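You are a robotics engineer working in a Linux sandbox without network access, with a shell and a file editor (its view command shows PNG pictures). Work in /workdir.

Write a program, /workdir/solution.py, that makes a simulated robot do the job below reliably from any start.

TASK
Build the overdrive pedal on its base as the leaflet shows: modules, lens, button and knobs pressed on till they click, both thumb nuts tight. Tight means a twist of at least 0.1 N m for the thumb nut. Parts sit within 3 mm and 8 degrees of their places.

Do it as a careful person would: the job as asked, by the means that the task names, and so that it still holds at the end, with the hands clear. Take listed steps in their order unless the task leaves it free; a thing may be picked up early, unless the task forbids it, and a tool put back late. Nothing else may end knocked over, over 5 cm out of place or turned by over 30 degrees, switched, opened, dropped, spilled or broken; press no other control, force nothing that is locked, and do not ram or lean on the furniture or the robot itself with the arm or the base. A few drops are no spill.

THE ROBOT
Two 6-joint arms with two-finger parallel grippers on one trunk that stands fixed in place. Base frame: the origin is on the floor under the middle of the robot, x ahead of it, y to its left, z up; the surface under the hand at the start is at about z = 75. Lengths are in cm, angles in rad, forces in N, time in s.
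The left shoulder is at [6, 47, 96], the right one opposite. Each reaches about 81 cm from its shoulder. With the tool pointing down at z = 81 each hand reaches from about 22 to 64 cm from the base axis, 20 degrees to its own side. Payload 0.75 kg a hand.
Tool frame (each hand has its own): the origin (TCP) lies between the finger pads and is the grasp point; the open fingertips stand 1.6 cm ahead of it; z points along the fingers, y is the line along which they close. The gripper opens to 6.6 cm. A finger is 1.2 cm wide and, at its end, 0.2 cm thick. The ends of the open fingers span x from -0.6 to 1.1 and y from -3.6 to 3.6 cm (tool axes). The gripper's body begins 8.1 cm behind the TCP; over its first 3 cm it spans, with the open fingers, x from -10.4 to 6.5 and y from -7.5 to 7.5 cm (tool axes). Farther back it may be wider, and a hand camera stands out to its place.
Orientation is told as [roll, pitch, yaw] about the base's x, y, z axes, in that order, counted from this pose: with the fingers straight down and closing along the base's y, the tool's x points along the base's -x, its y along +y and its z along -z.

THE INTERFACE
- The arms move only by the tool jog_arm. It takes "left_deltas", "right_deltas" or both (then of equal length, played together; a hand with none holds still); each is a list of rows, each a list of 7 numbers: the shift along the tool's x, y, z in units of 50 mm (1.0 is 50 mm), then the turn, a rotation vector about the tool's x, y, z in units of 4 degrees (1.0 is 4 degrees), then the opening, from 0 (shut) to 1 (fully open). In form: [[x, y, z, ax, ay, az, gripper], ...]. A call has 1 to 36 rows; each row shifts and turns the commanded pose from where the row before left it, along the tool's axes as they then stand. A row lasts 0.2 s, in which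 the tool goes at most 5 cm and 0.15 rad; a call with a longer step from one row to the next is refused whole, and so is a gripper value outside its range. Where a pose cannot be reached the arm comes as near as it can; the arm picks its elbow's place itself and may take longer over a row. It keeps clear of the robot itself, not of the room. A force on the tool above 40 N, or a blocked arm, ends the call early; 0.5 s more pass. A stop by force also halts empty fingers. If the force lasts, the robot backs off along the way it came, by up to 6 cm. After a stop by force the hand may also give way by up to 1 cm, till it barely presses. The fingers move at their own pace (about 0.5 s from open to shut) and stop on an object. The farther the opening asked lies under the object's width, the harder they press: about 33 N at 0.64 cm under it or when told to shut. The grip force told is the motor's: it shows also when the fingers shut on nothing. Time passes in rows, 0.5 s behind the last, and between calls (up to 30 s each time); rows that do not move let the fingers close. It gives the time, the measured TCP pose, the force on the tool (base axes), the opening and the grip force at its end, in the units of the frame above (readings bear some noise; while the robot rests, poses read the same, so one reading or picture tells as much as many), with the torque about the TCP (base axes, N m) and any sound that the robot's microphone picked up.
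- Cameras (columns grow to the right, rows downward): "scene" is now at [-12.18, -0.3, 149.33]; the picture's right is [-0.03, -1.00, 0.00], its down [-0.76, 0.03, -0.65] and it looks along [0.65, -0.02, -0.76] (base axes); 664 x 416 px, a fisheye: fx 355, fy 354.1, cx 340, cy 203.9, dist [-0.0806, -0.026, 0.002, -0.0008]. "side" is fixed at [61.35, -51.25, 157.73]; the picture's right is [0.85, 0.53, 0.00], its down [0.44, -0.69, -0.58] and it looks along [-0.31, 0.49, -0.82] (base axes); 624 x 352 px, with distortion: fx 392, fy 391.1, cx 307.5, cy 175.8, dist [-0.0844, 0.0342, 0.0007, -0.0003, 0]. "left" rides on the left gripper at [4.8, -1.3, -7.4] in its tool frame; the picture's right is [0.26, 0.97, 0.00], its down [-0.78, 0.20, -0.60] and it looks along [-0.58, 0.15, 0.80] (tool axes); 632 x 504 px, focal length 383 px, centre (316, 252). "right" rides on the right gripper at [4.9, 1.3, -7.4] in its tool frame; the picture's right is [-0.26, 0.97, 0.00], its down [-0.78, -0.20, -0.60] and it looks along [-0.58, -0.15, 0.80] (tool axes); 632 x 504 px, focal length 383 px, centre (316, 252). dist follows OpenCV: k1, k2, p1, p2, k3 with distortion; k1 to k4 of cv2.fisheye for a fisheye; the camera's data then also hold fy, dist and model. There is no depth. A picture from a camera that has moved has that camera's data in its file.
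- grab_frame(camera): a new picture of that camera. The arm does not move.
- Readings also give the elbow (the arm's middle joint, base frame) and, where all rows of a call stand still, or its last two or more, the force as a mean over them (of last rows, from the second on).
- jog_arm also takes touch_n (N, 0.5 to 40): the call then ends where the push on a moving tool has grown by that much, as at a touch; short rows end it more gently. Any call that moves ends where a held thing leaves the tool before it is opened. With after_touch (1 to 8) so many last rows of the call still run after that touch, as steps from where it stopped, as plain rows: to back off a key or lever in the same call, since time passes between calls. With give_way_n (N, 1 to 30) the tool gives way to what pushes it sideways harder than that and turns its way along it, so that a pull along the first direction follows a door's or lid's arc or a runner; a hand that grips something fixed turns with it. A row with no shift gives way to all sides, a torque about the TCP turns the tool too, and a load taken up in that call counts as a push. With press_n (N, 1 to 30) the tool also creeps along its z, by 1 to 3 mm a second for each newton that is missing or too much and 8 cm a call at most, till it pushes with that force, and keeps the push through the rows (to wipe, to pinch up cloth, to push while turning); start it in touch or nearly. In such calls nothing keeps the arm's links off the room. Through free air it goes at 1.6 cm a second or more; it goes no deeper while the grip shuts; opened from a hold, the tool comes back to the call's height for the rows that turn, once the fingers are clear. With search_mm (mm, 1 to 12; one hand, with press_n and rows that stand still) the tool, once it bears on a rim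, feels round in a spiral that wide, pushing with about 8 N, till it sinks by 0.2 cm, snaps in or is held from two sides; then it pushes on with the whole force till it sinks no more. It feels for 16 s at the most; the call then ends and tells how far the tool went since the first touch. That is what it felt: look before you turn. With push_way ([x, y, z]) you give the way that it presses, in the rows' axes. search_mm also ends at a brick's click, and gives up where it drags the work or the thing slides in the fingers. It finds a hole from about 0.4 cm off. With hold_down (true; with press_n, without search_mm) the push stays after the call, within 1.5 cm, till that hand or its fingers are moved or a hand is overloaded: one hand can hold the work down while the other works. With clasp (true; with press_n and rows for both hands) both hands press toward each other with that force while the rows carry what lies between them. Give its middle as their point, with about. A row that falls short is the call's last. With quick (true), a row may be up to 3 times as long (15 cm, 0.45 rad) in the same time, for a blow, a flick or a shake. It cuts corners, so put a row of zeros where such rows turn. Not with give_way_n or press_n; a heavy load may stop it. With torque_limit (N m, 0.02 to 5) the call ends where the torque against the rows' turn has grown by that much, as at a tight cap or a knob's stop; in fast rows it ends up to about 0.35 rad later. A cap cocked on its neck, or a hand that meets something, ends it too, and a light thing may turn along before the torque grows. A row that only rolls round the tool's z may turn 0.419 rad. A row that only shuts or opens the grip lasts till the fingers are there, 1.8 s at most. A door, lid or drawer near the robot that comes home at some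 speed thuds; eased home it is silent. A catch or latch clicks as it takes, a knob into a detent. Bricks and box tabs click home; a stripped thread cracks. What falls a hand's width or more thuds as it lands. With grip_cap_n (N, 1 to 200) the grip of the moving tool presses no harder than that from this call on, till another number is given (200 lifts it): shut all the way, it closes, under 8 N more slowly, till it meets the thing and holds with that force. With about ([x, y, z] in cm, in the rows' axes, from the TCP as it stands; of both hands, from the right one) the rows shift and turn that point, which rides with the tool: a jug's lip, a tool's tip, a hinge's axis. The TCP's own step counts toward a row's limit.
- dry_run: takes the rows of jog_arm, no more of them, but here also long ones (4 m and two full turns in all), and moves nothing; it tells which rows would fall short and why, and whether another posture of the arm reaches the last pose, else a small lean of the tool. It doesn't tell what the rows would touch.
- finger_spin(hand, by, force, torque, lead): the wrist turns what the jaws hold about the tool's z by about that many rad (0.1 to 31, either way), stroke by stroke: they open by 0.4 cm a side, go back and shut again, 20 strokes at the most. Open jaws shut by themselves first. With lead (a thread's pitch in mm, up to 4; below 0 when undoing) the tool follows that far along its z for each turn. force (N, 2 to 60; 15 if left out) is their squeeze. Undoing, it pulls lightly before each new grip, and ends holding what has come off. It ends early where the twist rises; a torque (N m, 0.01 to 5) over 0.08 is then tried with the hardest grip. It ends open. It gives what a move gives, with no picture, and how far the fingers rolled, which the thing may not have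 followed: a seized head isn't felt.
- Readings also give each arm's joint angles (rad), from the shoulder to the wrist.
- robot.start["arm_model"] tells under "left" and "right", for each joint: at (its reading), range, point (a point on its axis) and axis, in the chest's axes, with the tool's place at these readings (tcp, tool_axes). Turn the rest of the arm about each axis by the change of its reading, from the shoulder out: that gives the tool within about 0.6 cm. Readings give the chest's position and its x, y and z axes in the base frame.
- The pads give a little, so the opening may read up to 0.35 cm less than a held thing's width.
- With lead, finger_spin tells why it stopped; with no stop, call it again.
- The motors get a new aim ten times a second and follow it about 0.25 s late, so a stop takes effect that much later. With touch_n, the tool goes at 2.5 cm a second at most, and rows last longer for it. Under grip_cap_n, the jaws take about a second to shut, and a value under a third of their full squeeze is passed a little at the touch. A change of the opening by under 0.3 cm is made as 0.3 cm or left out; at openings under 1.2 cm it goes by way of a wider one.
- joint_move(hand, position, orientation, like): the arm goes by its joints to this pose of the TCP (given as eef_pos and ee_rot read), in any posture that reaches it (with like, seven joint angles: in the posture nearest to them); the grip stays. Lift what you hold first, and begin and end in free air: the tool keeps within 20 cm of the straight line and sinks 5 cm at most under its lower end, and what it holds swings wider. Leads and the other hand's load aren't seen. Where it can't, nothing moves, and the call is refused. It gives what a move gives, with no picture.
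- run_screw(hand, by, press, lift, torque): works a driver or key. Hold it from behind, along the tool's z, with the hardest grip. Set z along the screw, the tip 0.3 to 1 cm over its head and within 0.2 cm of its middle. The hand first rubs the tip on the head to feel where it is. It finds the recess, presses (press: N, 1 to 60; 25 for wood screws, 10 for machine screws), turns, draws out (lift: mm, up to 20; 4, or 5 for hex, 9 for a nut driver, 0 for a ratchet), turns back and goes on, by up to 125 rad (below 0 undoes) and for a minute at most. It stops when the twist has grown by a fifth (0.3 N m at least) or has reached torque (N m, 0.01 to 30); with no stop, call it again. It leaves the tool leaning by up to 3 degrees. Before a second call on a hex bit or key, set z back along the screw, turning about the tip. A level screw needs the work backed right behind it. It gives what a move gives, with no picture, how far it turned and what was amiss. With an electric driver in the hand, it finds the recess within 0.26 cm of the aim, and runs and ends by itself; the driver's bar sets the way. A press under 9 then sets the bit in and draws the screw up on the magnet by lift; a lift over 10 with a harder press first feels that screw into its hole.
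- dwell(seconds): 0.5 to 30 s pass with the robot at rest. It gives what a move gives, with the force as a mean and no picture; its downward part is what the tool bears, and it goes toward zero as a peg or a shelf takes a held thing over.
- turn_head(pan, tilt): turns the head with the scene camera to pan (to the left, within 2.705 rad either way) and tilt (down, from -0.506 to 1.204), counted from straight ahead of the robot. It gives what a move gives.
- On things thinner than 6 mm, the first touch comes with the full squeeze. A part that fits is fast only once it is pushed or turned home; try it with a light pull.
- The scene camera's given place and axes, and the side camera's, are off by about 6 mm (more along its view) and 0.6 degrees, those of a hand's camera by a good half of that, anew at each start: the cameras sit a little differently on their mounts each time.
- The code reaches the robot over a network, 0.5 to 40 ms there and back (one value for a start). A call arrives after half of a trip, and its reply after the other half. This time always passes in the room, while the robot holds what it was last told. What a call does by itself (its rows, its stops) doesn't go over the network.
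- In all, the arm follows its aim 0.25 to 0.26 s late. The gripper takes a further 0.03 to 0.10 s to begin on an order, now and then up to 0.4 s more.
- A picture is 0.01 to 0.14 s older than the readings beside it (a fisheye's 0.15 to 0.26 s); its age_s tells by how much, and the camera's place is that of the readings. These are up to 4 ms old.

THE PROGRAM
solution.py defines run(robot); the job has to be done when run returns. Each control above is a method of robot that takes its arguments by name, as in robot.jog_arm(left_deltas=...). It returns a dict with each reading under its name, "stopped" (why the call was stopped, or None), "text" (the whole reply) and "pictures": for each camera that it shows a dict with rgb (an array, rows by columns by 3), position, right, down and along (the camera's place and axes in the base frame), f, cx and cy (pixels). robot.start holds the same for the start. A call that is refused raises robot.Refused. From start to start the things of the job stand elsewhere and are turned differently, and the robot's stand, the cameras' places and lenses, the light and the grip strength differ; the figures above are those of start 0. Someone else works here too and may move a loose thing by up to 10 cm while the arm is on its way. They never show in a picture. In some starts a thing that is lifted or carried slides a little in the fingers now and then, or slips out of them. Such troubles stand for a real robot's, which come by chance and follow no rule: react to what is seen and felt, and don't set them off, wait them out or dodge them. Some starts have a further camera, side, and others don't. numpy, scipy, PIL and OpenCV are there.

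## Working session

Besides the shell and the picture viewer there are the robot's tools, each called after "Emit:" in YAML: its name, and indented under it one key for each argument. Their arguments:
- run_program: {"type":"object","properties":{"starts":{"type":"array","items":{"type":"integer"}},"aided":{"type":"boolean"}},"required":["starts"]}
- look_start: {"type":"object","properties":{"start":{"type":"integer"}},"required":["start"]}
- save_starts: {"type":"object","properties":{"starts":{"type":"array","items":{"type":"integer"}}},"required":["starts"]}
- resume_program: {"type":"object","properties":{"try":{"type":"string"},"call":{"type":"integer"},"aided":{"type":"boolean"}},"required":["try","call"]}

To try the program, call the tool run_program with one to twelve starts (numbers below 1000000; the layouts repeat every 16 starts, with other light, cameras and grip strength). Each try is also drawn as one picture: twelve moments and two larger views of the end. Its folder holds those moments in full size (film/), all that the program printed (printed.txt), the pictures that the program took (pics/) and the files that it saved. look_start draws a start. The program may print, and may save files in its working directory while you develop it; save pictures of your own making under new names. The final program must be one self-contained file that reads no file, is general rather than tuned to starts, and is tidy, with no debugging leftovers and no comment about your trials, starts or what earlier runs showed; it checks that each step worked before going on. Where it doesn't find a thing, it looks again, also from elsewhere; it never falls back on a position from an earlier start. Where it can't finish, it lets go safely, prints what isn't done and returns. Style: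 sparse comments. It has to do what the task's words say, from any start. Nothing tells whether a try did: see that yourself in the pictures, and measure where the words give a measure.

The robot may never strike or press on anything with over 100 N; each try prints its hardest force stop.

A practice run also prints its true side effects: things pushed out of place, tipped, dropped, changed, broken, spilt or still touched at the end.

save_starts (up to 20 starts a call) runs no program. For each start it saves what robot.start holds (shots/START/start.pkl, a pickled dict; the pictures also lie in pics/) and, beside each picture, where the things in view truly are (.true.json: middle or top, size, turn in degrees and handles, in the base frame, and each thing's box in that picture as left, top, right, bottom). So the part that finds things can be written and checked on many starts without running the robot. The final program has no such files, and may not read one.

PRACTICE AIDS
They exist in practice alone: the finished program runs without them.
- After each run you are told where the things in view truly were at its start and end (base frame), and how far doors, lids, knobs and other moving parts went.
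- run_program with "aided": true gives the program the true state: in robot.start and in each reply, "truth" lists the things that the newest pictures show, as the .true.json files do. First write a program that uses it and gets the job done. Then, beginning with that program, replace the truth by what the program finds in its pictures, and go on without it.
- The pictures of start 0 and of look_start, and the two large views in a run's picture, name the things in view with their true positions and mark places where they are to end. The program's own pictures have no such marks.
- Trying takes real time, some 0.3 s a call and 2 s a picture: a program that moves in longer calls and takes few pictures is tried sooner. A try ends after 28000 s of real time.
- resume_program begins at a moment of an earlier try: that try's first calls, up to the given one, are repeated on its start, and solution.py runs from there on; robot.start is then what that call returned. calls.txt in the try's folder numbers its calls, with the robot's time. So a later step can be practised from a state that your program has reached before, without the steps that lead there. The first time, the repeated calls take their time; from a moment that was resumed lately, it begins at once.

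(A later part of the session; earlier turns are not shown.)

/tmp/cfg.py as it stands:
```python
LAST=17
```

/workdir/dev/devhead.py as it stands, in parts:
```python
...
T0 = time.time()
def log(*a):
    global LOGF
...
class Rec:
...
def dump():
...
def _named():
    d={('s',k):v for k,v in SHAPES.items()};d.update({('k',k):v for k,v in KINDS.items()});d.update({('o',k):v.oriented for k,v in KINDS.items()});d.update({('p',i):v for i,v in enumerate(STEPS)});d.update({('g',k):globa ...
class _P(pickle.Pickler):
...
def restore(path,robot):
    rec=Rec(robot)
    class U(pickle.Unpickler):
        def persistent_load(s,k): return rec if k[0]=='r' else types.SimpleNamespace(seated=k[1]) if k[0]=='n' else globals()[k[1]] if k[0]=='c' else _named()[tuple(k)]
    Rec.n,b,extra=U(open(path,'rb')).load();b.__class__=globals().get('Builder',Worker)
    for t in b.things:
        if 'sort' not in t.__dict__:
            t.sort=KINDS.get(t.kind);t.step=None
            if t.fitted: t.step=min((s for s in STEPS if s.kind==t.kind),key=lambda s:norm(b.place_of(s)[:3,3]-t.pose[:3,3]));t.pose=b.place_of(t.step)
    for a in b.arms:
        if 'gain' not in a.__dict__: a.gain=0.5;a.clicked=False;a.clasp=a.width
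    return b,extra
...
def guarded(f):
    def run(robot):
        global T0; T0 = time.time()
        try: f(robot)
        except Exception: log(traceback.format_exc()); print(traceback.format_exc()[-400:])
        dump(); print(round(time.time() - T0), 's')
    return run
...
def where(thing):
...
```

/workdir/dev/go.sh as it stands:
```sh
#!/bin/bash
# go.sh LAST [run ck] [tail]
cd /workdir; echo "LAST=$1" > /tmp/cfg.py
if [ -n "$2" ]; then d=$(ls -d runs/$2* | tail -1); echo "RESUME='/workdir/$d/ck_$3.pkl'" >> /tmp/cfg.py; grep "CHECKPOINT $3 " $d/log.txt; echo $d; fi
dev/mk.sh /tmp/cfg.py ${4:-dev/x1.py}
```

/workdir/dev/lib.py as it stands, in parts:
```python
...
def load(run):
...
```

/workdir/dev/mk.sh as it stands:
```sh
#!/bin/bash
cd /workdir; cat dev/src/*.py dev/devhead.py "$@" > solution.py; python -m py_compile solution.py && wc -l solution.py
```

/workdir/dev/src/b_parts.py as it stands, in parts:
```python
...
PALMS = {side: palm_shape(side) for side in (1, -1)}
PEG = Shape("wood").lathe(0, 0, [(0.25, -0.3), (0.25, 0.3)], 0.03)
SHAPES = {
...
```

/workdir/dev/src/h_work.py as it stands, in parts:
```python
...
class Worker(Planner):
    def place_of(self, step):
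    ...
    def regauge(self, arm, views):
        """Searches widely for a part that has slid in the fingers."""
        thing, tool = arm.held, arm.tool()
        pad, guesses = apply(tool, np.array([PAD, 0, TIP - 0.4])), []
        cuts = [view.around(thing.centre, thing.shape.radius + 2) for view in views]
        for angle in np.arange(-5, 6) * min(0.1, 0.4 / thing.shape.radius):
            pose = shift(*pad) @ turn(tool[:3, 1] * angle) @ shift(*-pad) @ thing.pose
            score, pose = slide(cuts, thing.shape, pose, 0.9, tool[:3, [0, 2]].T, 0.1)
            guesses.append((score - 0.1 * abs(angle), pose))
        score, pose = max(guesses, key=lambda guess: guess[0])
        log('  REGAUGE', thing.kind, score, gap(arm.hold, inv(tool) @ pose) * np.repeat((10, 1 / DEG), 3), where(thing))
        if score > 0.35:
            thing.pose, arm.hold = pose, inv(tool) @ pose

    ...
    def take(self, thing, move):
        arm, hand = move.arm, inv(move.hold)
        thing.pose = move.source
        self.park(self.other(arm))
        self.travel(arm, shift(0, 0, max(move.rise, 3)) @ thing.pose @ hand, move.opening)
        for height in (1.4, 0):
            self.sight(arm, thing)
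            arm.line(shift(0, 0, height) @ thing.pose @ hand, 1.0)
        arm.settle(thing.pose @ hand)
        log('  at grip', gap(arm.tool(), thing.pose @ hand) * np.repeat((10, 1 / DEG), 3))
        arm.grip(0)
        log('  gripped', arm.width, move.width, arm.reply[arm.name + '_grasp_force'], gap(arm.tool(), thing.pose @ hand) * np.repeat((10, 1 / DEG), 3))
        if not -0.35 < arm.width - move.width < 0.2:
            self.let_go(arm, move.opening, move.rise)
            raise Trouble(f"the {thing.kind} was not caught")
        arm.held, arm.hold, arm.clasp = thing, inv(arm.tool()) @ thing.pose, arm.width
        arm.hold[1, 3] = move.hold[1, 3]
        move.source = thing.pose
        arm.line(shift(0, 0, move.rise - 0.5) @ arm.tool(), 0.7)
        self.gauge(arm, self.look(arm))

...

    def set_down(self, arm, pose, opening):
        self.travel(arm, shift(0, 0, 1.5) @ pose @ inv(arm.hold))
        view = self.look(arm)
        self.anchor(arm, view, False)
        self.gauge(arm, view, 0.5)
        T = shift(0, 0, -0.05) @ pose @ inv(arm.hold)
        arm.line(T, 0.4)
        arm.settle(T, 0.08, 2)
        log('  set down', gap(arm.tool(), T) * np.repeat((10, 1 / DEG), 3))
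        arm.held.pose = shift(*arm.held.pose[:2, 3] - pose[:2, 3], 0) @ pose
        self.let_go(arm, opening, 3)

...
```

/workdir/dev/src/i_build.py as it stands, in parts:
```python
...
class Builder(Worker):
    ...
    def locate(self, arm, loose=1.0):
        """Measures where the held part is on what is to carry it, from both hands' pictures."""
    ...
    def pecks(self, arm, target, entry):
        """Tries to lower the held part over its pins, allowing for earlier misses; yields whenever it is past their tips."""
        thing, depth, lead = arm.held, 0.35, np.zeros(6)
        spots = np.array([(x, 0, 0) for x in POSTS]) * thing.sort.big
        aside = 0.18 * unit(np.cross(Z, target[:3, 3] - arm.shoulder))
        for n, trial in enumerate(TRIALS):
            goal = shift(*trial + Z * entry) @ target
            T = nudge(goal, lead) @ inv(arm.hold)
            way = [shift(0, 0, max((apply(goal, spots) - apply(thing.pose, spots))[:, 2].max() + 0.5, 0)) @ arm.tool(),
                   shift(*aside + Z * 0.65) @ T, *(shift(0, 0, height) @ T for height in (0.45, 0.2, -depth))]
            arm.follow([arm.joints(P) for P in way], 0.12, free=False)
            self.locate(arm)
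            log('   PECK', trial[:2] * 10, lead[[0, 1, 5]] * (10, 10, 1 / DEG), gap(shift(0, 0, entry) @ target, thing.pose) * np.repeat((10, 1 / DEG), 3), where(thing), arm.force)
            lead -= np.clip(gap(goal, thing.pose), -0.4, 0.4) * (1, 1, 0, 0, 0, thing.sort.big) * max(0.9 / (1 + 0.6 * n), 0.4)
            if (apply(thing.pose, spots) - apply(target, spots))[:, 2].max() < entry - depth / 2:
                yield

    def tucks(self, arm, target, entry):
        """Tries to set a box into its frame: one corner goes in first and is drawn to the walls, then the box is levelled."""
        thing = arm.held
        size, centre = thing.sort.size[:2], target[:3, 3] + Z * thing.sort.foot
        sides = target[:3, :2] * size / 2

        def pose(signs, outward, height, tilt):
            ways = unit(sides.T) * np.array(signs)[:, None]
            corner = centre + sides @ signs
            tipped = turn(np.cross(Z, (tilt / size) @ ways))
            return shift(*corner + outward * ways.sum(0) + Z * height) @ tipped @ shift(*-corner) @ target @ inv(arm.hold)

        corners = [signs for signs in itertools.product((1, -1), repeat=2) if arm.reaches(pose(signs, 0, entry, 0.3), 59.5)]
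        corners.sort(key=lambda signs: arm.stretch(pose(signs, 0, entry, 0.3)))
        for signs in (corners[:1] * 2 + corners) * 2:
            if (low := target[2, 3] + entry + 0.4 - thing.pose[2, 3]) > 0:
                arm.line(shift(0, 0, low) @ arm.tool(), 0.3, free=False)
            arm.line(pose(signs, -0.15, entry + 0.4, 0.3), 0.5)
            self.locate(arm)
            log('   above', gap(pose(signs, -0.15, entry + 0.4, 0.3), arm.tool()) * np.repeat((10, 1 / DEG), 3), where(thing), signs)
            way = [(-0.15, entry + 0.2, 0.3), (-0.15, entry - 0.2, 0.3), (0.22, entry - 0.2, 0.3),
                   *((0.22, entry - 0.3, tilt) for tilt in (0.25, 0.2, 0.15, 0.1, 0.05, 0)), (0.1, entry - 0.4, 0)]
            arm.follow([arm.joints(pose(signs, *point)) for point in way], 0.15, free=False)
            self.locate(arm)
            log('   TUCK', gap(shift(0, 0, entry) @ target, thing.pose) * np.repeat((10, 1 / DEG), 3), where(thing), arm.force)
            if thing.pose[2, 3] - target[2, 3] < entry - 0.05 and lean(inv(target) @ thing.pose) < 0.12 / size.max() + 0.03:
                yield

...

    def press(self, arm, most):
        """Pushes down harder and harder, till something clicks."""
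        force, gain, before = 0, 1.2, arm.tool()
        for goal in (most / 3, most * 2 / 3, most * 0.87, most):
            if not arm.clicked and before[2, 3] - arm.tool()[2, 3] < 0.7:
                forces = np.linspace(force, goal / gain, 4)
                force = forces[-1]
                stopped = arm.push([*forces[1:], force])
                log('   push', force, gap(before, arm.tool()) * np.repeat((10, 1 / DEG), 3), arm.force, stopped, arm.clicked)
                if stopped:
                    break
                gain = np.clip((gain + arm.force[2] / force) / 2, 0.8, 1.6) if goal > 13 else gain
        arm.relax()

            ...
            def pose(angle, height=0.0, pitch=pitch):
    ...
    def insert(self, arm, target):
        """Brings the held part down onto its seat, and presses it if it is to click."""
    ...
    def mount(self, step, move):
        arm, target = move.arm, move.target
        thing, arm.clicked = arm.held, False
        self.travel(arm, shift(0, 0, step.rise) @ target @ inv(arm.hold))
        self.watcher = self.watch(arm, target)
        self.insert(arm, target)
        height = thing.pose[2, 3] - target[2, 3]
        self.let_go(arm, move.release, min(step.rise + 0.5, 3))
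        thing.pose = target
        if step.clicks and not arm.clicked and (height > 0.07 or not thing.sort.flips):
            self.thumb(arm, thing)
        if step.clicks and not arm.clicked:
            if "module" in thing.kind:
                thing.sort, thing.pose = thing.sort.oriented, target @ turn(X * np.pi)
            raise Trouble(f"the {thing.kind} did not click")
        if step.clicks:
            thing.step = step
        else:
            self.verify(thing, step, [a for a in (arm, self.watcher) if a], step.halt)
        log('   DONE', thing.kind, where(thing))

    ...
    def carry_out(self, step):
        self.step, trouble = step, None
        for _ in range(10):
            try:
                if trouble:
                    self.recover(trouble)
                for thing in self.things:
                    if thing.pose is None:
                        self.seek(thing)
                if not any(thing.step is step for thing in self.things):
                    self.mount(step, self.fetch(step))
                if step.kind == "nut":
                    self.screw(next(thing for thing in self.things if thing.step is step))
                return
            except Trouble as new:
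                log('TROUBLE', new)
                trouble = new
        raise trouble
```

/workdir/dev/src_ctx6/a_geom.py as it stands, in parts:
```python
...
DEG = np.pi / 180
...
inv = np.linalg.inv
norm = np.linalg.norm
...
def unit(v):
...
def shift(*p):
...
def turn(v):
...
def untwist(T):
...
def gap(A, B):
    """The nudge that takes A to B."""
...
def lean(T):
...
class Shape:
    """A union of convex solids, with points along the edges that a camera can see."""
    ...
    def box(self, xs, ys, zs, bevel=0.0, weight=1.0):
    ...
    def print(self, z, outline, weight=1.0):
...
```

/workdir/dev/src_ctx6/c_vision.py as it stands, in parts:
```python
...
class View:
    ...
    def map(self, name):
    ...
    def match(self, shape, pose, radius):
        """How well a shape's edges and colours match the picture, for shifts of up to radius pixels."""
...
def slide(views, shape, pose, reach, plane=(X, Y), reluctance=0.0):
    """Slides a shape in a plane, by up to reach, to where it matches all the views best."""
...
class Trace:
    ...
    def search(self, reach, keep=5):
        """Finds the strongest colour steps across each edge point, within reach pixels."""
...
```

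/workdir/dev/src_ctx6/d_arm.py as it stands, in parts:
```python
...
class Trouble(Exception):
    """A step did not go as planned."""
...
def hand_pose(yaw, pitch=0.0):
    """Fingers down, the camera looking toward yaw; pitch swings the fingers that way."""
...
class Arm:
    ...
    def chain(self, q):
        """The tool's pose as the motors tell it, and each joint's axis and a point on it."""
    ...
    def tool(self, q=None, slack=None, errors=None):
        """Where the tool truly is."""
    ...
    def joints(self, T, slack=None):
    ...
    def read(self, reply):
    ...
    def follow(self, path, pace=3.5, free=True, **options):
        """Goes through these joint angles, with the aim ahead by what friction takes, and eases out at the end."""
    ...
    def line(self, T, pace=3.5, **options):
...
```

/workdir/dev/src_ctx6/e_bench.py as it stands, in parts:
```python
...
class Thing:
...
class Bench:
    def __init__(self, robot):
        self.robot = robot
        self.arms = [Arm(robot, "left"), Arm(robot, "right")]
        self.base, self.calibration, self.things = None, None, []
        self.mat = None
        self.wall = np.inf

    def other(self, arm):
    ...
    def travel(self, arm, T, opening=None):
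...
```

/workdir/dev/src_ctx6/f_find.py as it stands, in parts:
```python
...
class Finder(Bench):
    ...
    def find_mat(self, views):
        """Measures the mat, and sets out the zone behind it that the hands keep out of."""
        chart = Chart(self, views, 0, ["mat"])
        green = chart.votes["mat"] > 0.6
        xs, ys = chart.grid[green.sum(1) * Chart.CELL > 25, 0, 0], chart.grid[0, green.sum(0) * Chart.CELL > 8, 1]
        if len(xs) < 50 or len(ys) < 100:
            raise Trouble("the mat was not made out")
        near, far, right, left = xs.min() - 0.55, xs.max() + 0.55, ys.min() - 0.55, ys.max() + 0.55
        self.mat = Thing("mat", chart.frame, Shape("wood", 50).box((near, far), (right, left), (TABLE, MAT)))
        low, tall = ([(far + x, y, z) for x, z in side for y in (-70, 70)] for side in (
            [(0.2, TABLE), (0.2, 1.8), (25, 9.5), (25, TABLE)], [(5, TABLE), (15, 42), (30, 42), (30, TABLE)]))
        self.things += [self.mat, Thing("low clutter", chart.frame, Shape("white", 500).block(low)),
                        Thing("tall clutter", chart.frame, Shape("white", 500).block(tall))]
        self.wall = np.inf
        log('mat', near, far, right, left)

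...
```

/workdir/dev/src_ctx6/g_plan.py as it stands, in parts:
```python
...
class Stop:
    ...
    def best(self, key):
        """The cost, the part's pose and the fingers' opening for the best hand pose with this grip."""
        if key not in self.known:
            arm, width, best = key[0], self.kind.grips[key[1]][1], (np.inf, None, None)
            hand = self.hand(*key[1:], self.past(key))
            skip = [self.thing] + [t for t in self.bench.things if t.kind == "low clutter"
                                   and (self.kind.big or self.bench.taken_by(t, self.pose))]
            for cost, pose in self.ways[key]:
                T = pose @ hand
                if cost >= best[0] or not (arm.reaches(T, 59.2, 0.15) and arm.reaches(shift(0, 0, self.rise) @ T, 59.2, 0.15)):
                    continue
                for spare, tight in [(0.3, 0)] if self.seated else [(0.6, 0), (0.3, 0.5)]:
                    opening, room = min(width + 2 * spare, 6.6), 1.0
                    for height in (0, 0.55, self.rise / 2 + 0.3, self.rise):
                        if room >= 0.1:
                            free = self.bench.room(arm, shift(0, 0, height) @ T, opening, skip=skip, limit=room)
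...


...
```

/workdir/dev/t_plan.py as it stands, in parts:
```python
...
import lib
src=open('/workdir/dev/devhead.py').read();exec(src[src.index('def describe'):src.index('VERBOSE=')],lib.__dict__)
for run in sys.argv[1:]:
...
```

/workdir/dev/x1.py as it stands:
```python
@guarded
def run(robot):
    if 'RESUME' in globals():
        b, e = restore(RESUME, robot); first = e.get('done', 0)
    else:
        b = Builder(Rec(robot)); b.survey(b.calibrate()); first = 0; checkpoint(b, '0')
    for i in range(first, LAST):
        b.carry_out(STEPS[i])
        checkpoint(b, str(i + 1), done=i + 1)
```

View /workdir/runs/034_start1/film.png

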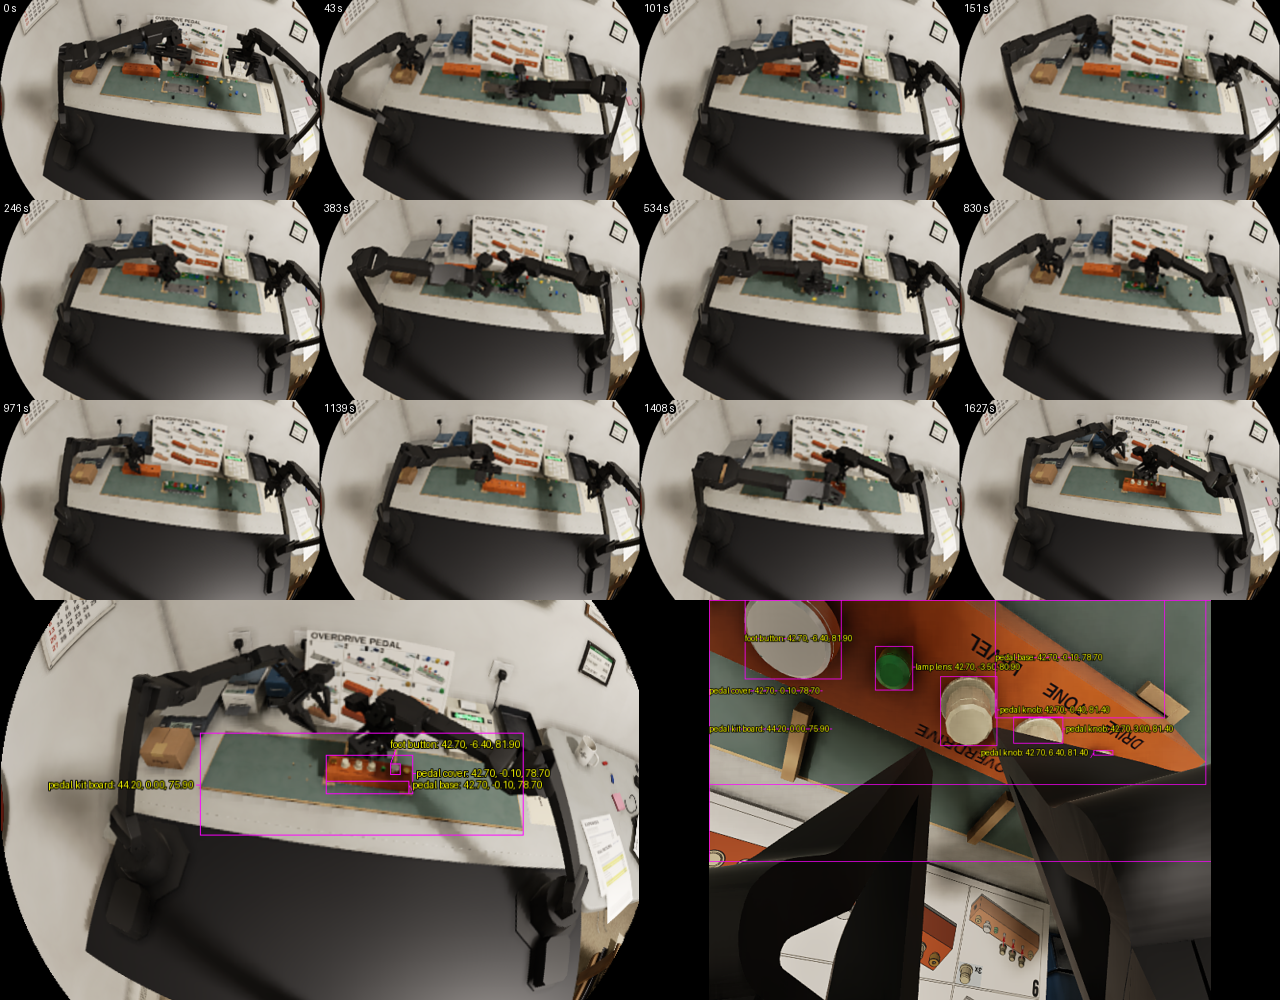

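```bash
cd /workdir; W=200 dev/L 034_start1 | sed -n '/CHECKPOINT 10 /,/CHECKPOINT 11 /p' | grep "stroke\|stance\|<" | cut -c1-200; W=180 dev/L 034_start2 | grep -B2 -A1 "REGAUGE" | head -14
```

```text
[1624 c662 p243] stance 2.5 0.0
[1658 c671 p244] stroke 5.0 False [ 0.49 -1.27 0.7 ] [ 1.64 -0.11 -0.16] [0.6 0.1 5. ] [-0.15 0.06 0.05] -12.13 1.58 ('T', [42.7, 9.6, 81.4], 153.0, 0)
[1691 c677 p244] stroke 10.0 False [ 0.05 -1.02 -0.54] [ 1.47 -0.08 -1.62] [ 0.2 -0.5 5.4] [-0.15 -0.05 0.06] -9.95 1.58 ('T', [42.7, 9.6, 81.3], -132.0, 0)
[1721 c683 p244] stroke 15.0 False [ 0.08 -1.06 0.8 ] [ 1.67 -0.29 0.61] [ 0.1 -0.5 4.7] [-0.08 0.07 0.04] -15.21 1.58 ('T', [42.7, 9.6, 81.3], -57.0, 0)
[1747 c688 p244] stroke 20.0 False [ 0.18 -0.75 0.53] [ 0.94 -0.23 0.68] [ 0.1 -0.8 -0.2] [0.09 0.05 0.05] -17.04 1.56 ('T', [42.6, 9.6, 81.3], 20.0, 1)
[1785 c693 p244] stroke 25.0 False [-0.52 -0.77 0.26] [ 0.3 -0.73 0.34] [ 0.6 -0.9 0.1] [0.1 0.15 0.05] -19.44 1.54 ('T', [42.6, 9.6, 81.2], 99.0, 1)
[1813 c698 p244] stroke 30.0 False [ 0.2 -1.3 1.31] [ 1.58 -0.43 1.11] [ 0.7 -0.1 0.2] [-0.14 0.14 0.07] -19.24 1.54 ('T', [42.7, 9.6, 81.1], 173.0, 0)
[1839 c703 p244] stroke 35.0 False [-0.77 -0.46 -1.31] [-0.84 -0.38 -0.98] [0.1 0.1 0.2] [0.11 0.08 0.04] -20.7 1.54 ('T', [42.6, 9.6, 81.1], -115.0, 2)
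[1865 c708 p244] < jog_arm {'torque_limit': 0.09} stopped in row 14 (left hand): the torque grew by the amount asked; the commanded pose is now the measured one stopped in row 14 (left hand): the to
[1865 c708 p244] stroke 38.19 True [-0.45 -0.77 0.07] [-0.83 -0.76 0.53] [1.1 0.1 0.1] [ 0. 0.09 -0.11] 0.0 1.54 ('T', [42.5, 9.6, 81.1], 60.0, 1)
[1885 c714 p244] stroke 38.69 False [ 0.47 -0.11 -0.87] [ 0.56 0.68 -0.83] [-1.5 -0.1 0.9] [-0.08 0.02 0.25] -28.1 1.52 ('T', [42.7, 9.6, 81.0], 51.0, 0)
[1893 c718 p244] < jog_arm {'torque_limit': 0.11} stopped in row 3 (left hand): the torque grew by the amount asked; the commanded pose is now the measured one stopped in row 3 (left hand): the torq
[1893 c718 p244] stroke 38.74 True [ 0.06 -0.27 -0.16] [ 0.61 0.32 -0.22] [ 1. -0.4 3.9] [ 0.11 -0.01 -0.05] 0.0 1.54 ('T', [42.7, 9.6, 81.0], 46.0, 0)
[417 c186 p76] near [-0.45 -0.31 61.16 -0.43 0.13 -0.08] ('T', [47.7, -9.6, 83.5], 70.0, 1)
[421 c189 p78] locate [0.48 0.3 ] [45. 4.] 0.78 [251. 213.] moved [ 0.54 -0.27 0.01] hold [-0. 0.04 0.02 0.01 0.06 -0. ]
[421 c189 p78] REGAUGE long spacer 0.36 [-0. -0. 0. 0. 0. -0.] ('T', [47.8, -9.6, 83.0], 70.0, 0)
[421 c189 p78] locate [0.48 0.3 ] [45. 4.] 0.78 [250. 213.] moved [-0.04 0. 0.03] hold [ 0.04 0.05 -0.09 0.08 0.08 -0.01]
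--
[452 c196 p80] lower [ 0.57 0.53 37.21 0.41 -0.62 0.06] [-4.5 -3.9 11.5]
[453 c198 p82] locate [0.52 0.33] [45. 7.] 0.78 [195. 187.] moved [ 0.12 -0.24 -0.15] hold [ 0.02 -0.03 0.01 -0.01 -0.17 0. ]
[453 c198 p82] REGAUGE long spacer 0.38 [ 0. -0. -0. 0. -0. 0.] ('T', [47.8, -9.5, 81.0], 71.0, 0)
[453 c198 p82] locate [0.52 0.35] [44. 6.] 0.78 [196. 192.] moved [ 0.25 0.04 -0.25] hold [-0.18 -0.14 0.36 -0.13 0.02 0.02]
--
[519 c214 p88] lower [ 0.63 0.28 1.19 0.19 -0.15 -0.05] [-1.7 -1.8 1.8]
[521 c216 p90] locate [0.49 0.3 ] [35. 5.] 0.72 [143. 146.] moved [-0.2 0.02 -0.26] hold [ 0.05 0.03 0.01 0. -0.04 -0. ]
[521 c216 p90] REGAUGE long spacer 0.31 [-1.2 0. 3. 0. -0. -0. ] ('T', [47.8, -9.4, 77.5], 71.0, 0)
[521 c216 p90] locate [0.49 0.38] [34. 6.] 0.73 [143. 146.] moved [-0.21 -0.06 0.32] hold [ 0.17 0.1 -0.38 0.08 -0.26 -0.01]
```

```bash
cd /workdir; cat > dev/x6.py <<'EOF'
import re
@guarded
def run(robot):
    b = Builder(Rec(robot)); a = b.arms[0]
    def probe(tag, poses):
        P = [a.chain(a.q)[0]] + poses
        rows = [[*map(float, untwist(inv(A) @ B) / np.repeat((5, 4 * DEG), 3)), 1.0] for A, B in zip(P, P[1:])]
        t = robot.dry_run(left_deltas=rows)['text']
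        m = re.search(r'row (\d+): the arm would meet', t)
        log(tag, poses[int(m.group(1)) - 1][:3, 3] if m else None, t[:150].replace('\n', ' / '))
    for x, y in ((12, 10), (17, 10), (17, 0)):
        probe(f'down {x} {y}', [shift(x, y, z) @ hand_pose(0) for z in np.arange(94, 77, -0.5)])
    for y in (0, 10, 20):
        for z in (77, 80):
            probe(f'in {y} {z}', [shift(x, y, z) @ hand_pose(0) for x in np.arange(32, 15, -0.5)])
    for yaw, pitch in ((180, -45), (195, -45), (180, -30), (0, 45), (0, 55), (0, 30), (-90, 0), (-45,45)):
        probe(f'tilt {yaw} {pitch}', [shift(40, 5, 90) @ hand_pose(-yaw * DEG / 2)] + [shift(x, 5, 77) @ hand_pose(-yaw * DEG, pitch * DEG) for x in np.arange(41, 24, -0.5)])
EOF
dev/go.sh 0 "" "" dev/x6.py
```

```text
2092 solution.py
```

Emit:
run_program:
  starts: [0]
  aided: true

```text
start 0: the program ran to its end; ended at 0 s after 17 calls; force stops 0; side effects: none; picture: runs/035_start0/film.png
truly, at the start (base frame, cm): block battery middle [35.0, -25.1, 76.7], turned -85.0 degrees; long spacer middle [34.1, 17.0, 76.8], turned 104.0 degrees; long spacer middle [40.4, 36.5, 76.8], turned 125.0 degrees; pedal circuit board middle [52.0, 5.0, 78.8], turned -90.0 degrees; short spacer middle [37.0, 15.4, 76.7], turned -59.0 degrees; short spacer middle [46.1, 34.3, 76.7], turned -54.0 degrees; pedal cover middle [51.8, 30.5, 78.2], turned -90.0 degrees; tone module middle [53.4, -18.2, 76.5], turned 93.0 degrees; tone module middle [53.8, -21.0, 76.6], turned -96.0 degrees; tone module middle [44.3, -25.2, 76.5], turned 1.0 degrees; thumb nut middle [44.2, -15.0, 76.5], turned -47.0 degrees; thumb nut middle [53.7, -14.7, 76.5], turned 18.0 degrees; lamp lens middle [42.5, -19.2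, 76.4], turned -23.0 degrees; foot button middle [44.3, -31.6, 76.5], turned 173.0 degrees; pedal knob middle [49.5, -10.4, 76.8], turned 159.0 degrees; pedal knob middle [48.5, -15.8, 76.8], turned 88.0 degrees
truly, at the end (base frame, cm): block battery middle [35.0, -25.1, 76.7], turned -85.0 degrees; long spacer middle [34.1, 17.0, 76.8], turned 104.0 degrees; long spacer middle [40.4, 36.5, 76.8], turned 125.0 degrees; pedal circuit board middle [52.0, 5.0, 78.8], turned -90.0 degrees; short spacer middle [37.0, 15.4, 76.7], turned -59.0 degrees; short spacer middle [46.1, 34.3, 76.7], turned -54.0 degrees; pedal cover middle [51.8, 30.5, 78.2], turned -90.0 degrees; tone module middle [53.4, -18.2, 76.5], turned 93.0 degrees; tone module middle [53.8, -21.0, 76.6], turned -96.0 degrees; tone module middle [44.3, -25.2, 76.5], turned 1.0 degrees; thumb nut middle [44.2, -15.0, 76.5], turned -47.0 degrees; thumb nut middle [53.7, -14.7, 76.5], turned 18.0 degrees; lamp lens middle [42.5, -19.2, 76.4], turned -23.0 degrees; foot button middle [44.3, -31.6, 76.5], turned 173.0 degrees; pedal knob middle [49.5, -10.4, 76.8], turned 159.0 degrees; pedal knob middle [48.5, -15.8, 76.8], turned 88.0 degrees
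3 s
```

```bash
cd /workdir; W=210 dev/L
```

```text
/workdir/runs/035_start0
[0 c0 p0] down 12 10 [12. 10. 84.] left hand would fall short: row 21, 22, 23, 24, 25, 26, 27, 28, 29, 30, 31, 32, 33, 34 (row 21: the arm would meet the robot's body; short by 0.6 cm a
[0 c0 p0] down 17 10 [17. 10. 84.] left hand would fall short: row 21, 22, 23, 24, 25, 26, 27, 28, 29, 30, 31, 32, 33, 34 (row 21: the arm would meet the robot's body; short by 0.6 cm a
[1 c0 p0] down 17 0 [17. 0. 84.] left hand would fall short: row 21, 22, 23, 24, 25, 26, 27, 28, 29, 30, 31, 32, 33, 34 (row 21: the arm would meet the robot's body; short by 0.3 cm a
[1 c0 p0] in 0 77 [19.5 0. 77. ] left hand would fall short: row 26, 27, 28, 29, 30, 31, 32, 33, 34 (row 26: the arm would meet the robot's body; short by 0.7 cm and 0.0 rad; no clear
[1 c0 p0] in 0 80 [18.5 0. 80. ] left hand would fall short: row 28, 29, 30, 31, 32, 33, 34 (row 28: the arm would meet the robot's body; short by 0.6 cm and 0.0 rad; no clear posture
[1 c0 p0] in 10 77 [19.5 10. 77. ] left hand would fall short: row 26, 27, 28, 29, 30, 31, 32, 33, 34 (row 26: the arm would meet the robot's body; short by 0.8 cm and 0.0 rad; no clear
[1 c0 p0] in 10 80 [18.5 10. 80. ] left hand would fall short: row 28, 29, 30, 31, 32, 33, 34 (row 28: the arm would meet the robot's body; short by 0.7 cm and 0.0 rad; no clear posture
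[1 c0 p0] in 20 77 [19.5 20. 77. ] left hand would fall short: row 26, 27, 28, 29, 30, 31, 32, 33, 34 (row 26: the arm would meet the robot's body; short by 0.8 cm and 0.0 rad; no clear
[1 c0 p0] in 20 80 [18.5 20. 80. ] left hand would fall short: row 28, 29, 30, 31, 32, 33, 34 (row 28: the arm would meet the robot's body; short by 0.8 cm and 0.0 rad; no clear posture
[2 c0 p0] tilt 180 -45 [33. 5. 77.] left hand would fall short: row 18, 19, 20, 21, 22, 23, 24, 25, 26, 27, 28, 29, 30, 31, 32, 33, 34, 35 (row 18: the arm would meet the robot's body; s
[2 c0 p0] tilt 195 -45 [33. 5. 77.] left hand would fall short: row 18, 19, 20, 21, 22, 23, 24, 25, 26, 27, 28, 29, 30, 31, 32, 33, 34, 35 (row 18: the arm would meet the robot's body; s
[2 c0 p0] tilt 180 -30 [32.5 5. 77. ] left hand would fall short: row 19, 20, 21, 22, 23, 24, 25, 26, 27, 28, 29, 30, 31, 32, 33, 34, 35 (row 19: the arm would meet the robot's body; short
[2 c0 p0] tilt 0 45 [27. 5. 77.] left hand would fall short: row 30, 31, 32, 33, 34, 35 (row 30: the arm would meet the robot's body; short by 0.6 cm and 0.0 rad; no clear posture rea
[2 c0 p0] tilt 0 55 [32. 5. 77.] left hand would fall short: row 20, 21, 22, 23, 24, 25, 26, 27, 28, 29, 30, 31, 32, 33, 34, 35 (row 20: the arm would meet the robot's body; short by 
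[3 c0 p0] tilt 0 30 [26.5 5. 77. ] left hand would fall short: row 31, 32, 33, 34, 35 (row 31: the arm would meet the robot's body; short by 0.5 cm and 0.0 rad; no clear posture reaches
[3 c0 p0] tilt -90 0 None every row is in reach
[3 c0 p0] tilt -45 45 [27.5 5. 77. ] left hand would fall short: row 29, 30, 31, 32, 33, 34, 35 (row 29: the arm would meet the robot's body; short by 0.5 cm and 0.0 rad; no clear posture
```

```bash
cd /workdir; cat > dev/moved.py <<'EOF'
import sys;sys.path.insert(0,'/workdir/dev')
import pickle,glob,numpy as np
# things whose true place jumps between pictures while no hand is near
for f in sorted(glob.glob(f'/workdir/runs/{sys.argv[1]}*/shots.pkl')):
    S=pickle.load(open(f,'rb'));seen=[];print(f.split('/')[-2],len(S))
    for i,s in enumerate(S):
        for t in s['truth'] or []:
            if 'centre' not in t or 'machine' in t['name']: continue
            c=np.array(t['centre'])
            if not any(n==t['name'] and np.linalg.norm(c-p)<0.6 for n,p in seen):
                old=[p for n,p in seen if n==t['name']];seen.append((t['name'],c))
                near=min(np.linalg.norm(c-(s['pose']@np.linalg.inv(s['mount']))[:3,3]),np.linalg.norm(c-s['other'][0][:3,3]))
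                if near>7 and c[2]<79 and i>0 and old: print('  p',i,t['name'],c,'hand',round(near),'earlier',[tuple(p[:2]) for p in old if p[2]<79][:3])
EOF
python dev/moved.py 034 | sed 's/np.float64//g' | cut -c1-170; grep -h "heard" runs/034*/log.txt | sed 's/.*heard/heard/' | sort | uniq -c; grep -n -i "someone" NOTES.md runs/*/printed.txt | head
```

```text
034_start1 325
  p 5 long spacer [45.6 24.1 76.8] hand 30 earlier [((36.1), (5.0))]
034_start2 377
034_start5 290
     19 heard: snap
```

```bash
cd /workdir; cat > dev/ed.py <<'EOF'
def sub(path,a,b,n=1):
    path='/workdir/dev/src/'+path if '/' not in path else path
    s=open(path).read(); assert s.count(a)>=1,(path,a); open(path,'w').write(s.replace(a,b) if n==0 else s.replace(a,b,n))
def block(path,a,b,new):
    path='/workdir/dev/src/'+path if '/' not in path else path
    s=open(path).read(); i=s.index(a); j=s.index(b,i) if b else len(s); open(path,'w').write(s[:i]+new+s[j:])
EOF
cd dev; python - <<'EOF'
from ed import *
P='i_build.py'
sub(P,'thing.sort.oriented, target @ turn(X * np.pi)','thing.sort.oriented, self.place_of(step) @ turn(X * np.pi)')
sub(P,'(height > 0.07 or not thing.sort.flips)','(height > 0.12 or not thing.sort.flips)')
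sub(P,'min(step.rise + 0.5, 3))','max(step.rise, 2.2))')
sub(P,'thing, depth, lead = arm.held, 0.35, np.zeros(6)','thing, lead = arm.held, np.zeros(6)')
sub(P,'(0.45, 0.2, -depth)','(0.45, 0.2, -0.4)')
sub(P,'< entry - depth / 2:','< entry - 0.12:')
block(P,'        for signs in (corners[:1]','    def press(','''        for signs, draw in zip((corners[:1] * 2 + corners) * 2, itertools.cycle((0.16, 0.1, 0.22))):
            if (low := target[2, 3] + entry + 0.4 - thing.pose[2, 3]) > 0:
                arm.line(shift(0, 0, low) @ arm.tool(), 0.3, free=False)
            arm.line(pose(signs, -0.15, entry + 0.4, 0.3), 0.5)
            self.locate(arm)
            log('   above', gap(pose(signs, -0.15, entry + 0.4, 0.3), arm.tool()) * np.repeat((10, 1 / DEG), 3), where(thing), signs)
            dip = pose(signs, -0.15, entry - 0.22, 0.3)
            arm.line(dip, 0.15, free=False)
            log('   dip', gap(dip, arm.tool())[:3] * 10, arm.force)
            level = entry - 0.22 + np.clip(gap(arm.tool(), dip)[2], -0.2, 0.1)
            way = [(-0.1, level, 0.3), (draw, level, 0.3),
                   *((draw, level - 0.1, tilt) for tilt in (0.25, 0.2, 0.15, 0.1, 0.05, 0)), (0.08, level - 0.2, 0)]
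            arm.follow([arm.joints(pose(signs, *point)) for point in way], 0.15, free=False)
            self.locate(arm)
            log('   TUCK', gap(shift(0, 0, entry) @ target, thing.pose) * np.repeat((10, 1 / DEG), 3), where(thing), arm.force)
            if thing.pose[2, 3] - target[2, 3] < entry - 0.05 and lean(inv(target) @ thing.pose) < 0.12 / size.max() + 0.03:
                yield

    def lower(self, arm, target, height):
        """Lets the held part down along its guides, to a height over its place; where it sticks, it is eased to and fro."""
        inward = unit((arm.shoulder - target[:3, 3]) * (1, 1, 0))
        for ease in (0.04, 0.16, 0.28, -0.06, 0.1):
            T = shift(*inward * ease + Z * height) @ target @ inv(arm.hold)
            left = gap(T, arm.tool())[2]
            if ease != 0.04:
                arm.line(shift(0, 0, left + 0.3) @ T, 0.25, free=False)
            while left > 0.12:
                before, goal = left, max(left - 0.8, -0.05)
                arm.line(shift(0, 0, goal) @ T, 0.25, free=False)
                left = gap(T, arm.tool())[2]
                log('   lower', ease, gap(target, arm.held.pose) * np.repeat((10, 1 / DEG), 3), arm.force)
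                if left - goal > 0.6 * (before - goal) or arm.force[2] > 7:
                    break
            if left < 0.25:
                return

''')
sub(P,'''        self.travel(arm, shift(0, 0, step.rise) @ target @ inv(arm.hold))
''','''        self.trying = arm, target @ inv(move.hold)
        self.travel(arm, shift(0, 0, step.rise) @ target @ inv(arm.hold))
''')
sub(P,'''            except Trouble as new:
                log('TROUBLE', new)
                trouble = new
''','''            except (Trouble, self.robot.Refused, ArithmeticError, ValueError) as new:
                log('TROUBLE', new, '' if isinstance(new, Trouble) else traceback.format_exc())
                trouble = new
                if self.trying and not isinstance(new, Lost):
                    self.failed.append(self.trying)
                self.trying = None
''')
sub(P,'''            raise Trouble(f"the {thing.kind} did not click")''','''            self.trying = None
            raise Trouble(f"the {thing.kind} did not click")''')
P='h_work.py'
sub(P,'''        thing.pose = move.source
''','''        thing.pose, self.trying = move.source, (arm, move.source @ hand)
''')
sub(P,'''    def set_down(self, arm, pose, opening):
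''','''    def set_down(self, arm, pose, opening):
        self.trying = arm, pose @ inv(arm.hold)
''')
sub(P,'''        if score > 0.35:
''','''        if score > max(0.35, slide(cuts, thing.shape, thing.pose, 0.07, tool[:3, [0, 2]].T)[0] + 0.06):
''')
P='g_plan.py'
sub(P,'''                T = pose @ hand
                if cost >= best[0]''','''                T = pose @ hand
                cost += 2 * sum(other is arm and norm(gap(P, T) * (1, 1, 1, 8, 8, 8)) < 3 for other, P in self.bench.failed)
                if cost >= best[0]''')
P='e_bench.py'
sub(P,'''        self.mat = None
        self.wall = np.inf
''','''        self.mat, self.wall = None, np.inf
        self.trying, self.failed = None, []     # the hand pose being worked toward, and those that led to trouble
''')
P='f_find.py'
sub(P,'''Shape("white", 500).block(tall))]
''','''Shape("white", 500).block(tall)),
                        Thing("trunk", shift(*self.arms[0].shoulder * (1, 0, 1)), TRUNK)]
''')
P='b_parts.py'
sub(P,'''PEG = Shape''','''TRUNK = Shape("black", 500).box((-40, 12), (-60, 60), (-40, -12.6))     # from between the shoulders
PEG = Shape''')
sub('/workdir/dev/devhead.py',"dump(); print(round(time.time() - T0), 's')","dump(); import resource; print(round(time.time() - T0), 's; cpu', round(time.process_time()), 'MB', resource.getrusage(0).ru_maxrss // 1000)")
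sub('/workdir/dev/devhead.py',"    for a in b.arms:\n        if 'gain'","    if 'failed' not in b.__dict__: b.failed=[];b.trying=None;b.things.append(Thing('trunk',shift(*b.arms[0].shoulder*(1,0,1)),TRUNK))\n    for a in b.arms:\n        if 'gain'")
sub('/workdir/dev/devhead.py',"'PLATE','NEST')","'PLATE','NEST','TRUNK')")
EOF
cd ..; cat > dev/S <<'EOF'
#!/bin/bash
# S run : one line per step
for d in /workdir/runs/$1*; do echo == $(basename $d); awk '/ move /{m=m" "substr($0,match($0,/(left|right) (final|stage)/),1) substr($0,match($0,/(final|stage)/),1)} /PECK|TUCK/{p++} /REGAUGE/{r++} /stroke/{k++} /lower (0.16|0.28|-0.06|0.1 )/{e++} /TROUBLE/{t=t" |"substr($0,index($0,"TROUBLE")+8,36)} /heard/&&!/snap/{t=t" H:"substr($0,index($0,"heard")+7,12)} /verify/{if($5<0.7||$6>2)v=v" v"$5"/"$6} /CHECKPOINT/{printf "%s:%s p%d%s%s%s%s%s%s; ", $5,m,p,(r?" reg"r:""),(e?" ease"e:""),(k?" str"k:""),v,t,""; p=0;r=0;k=0;e=0;m="";t="";v=""} END{print "\n  END",$1,m,t}' $d/log.txt; done
EOF
chmod +x dev/S; dev/S 034; dev/go.sh 17
```

```text
== 034_start1
0: p0; 1: lf p1; 2: lf lf p1 |no free way for the left arm; 3: rf rf p1 |no free way for the right arm; 4: rf p1; 5: rs lf p1; 6: rs lf p1; 7: rs rf rf rs rs rf p3 |the blue module did not click |the blue module did not click; 8: lf p1; 9: lf p1; 10: lf p1; 11: rf p1 str10; 12: rf p1 str10; 13: rf p2 reg1; 14: rf p3; 15: rf p1 reg1; 16: rf p2; 17: rf p2; 
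  END [2656  
== 034_start2
0: p0; 1: lf p4; 2: ls rf p4 reg3; 3: rf p1; 4: rf p1; 5: rf rs ls lf p2 |the red module did not click; 6: rs rf rs lf p2 |the yellow module did not click; 7: rf p1; 8: lf p1; 9: ls rf p7; 10: lf p1; 11: rf p1 str10; 12: rf p2 str10; 13: rf p4; 14: rf p6; 15: rf p3; 16: rf p1; 17: rf p4; 
  END [2911  
== 034_start5
0: p0; 1: lf p1; 2: lf lf p3 |no free way for the left arm; 3: rf rf p1 |no free way for the right arm; 4: lf p9; 5: rs lf lf ls ls lf p8 |the red module did not click |the red module did not click; 6: rs lf p2; 7: rs rf p1; 8: lf p1; 
  END   ls ls ls ls ls ls ls ls ls ls  |the left arm was stopped on its way |the left arm was stopped on its way |the left arm was stopped on its way |the left arm was stopped on its way |the left arm was stopped on its way |the left arm was stopped on its way |the left arm was stopped on its way |the left arm was stopped on its way |the left arm was stopped on its way |the left arm was stopped on its way
2107 solution.py
```

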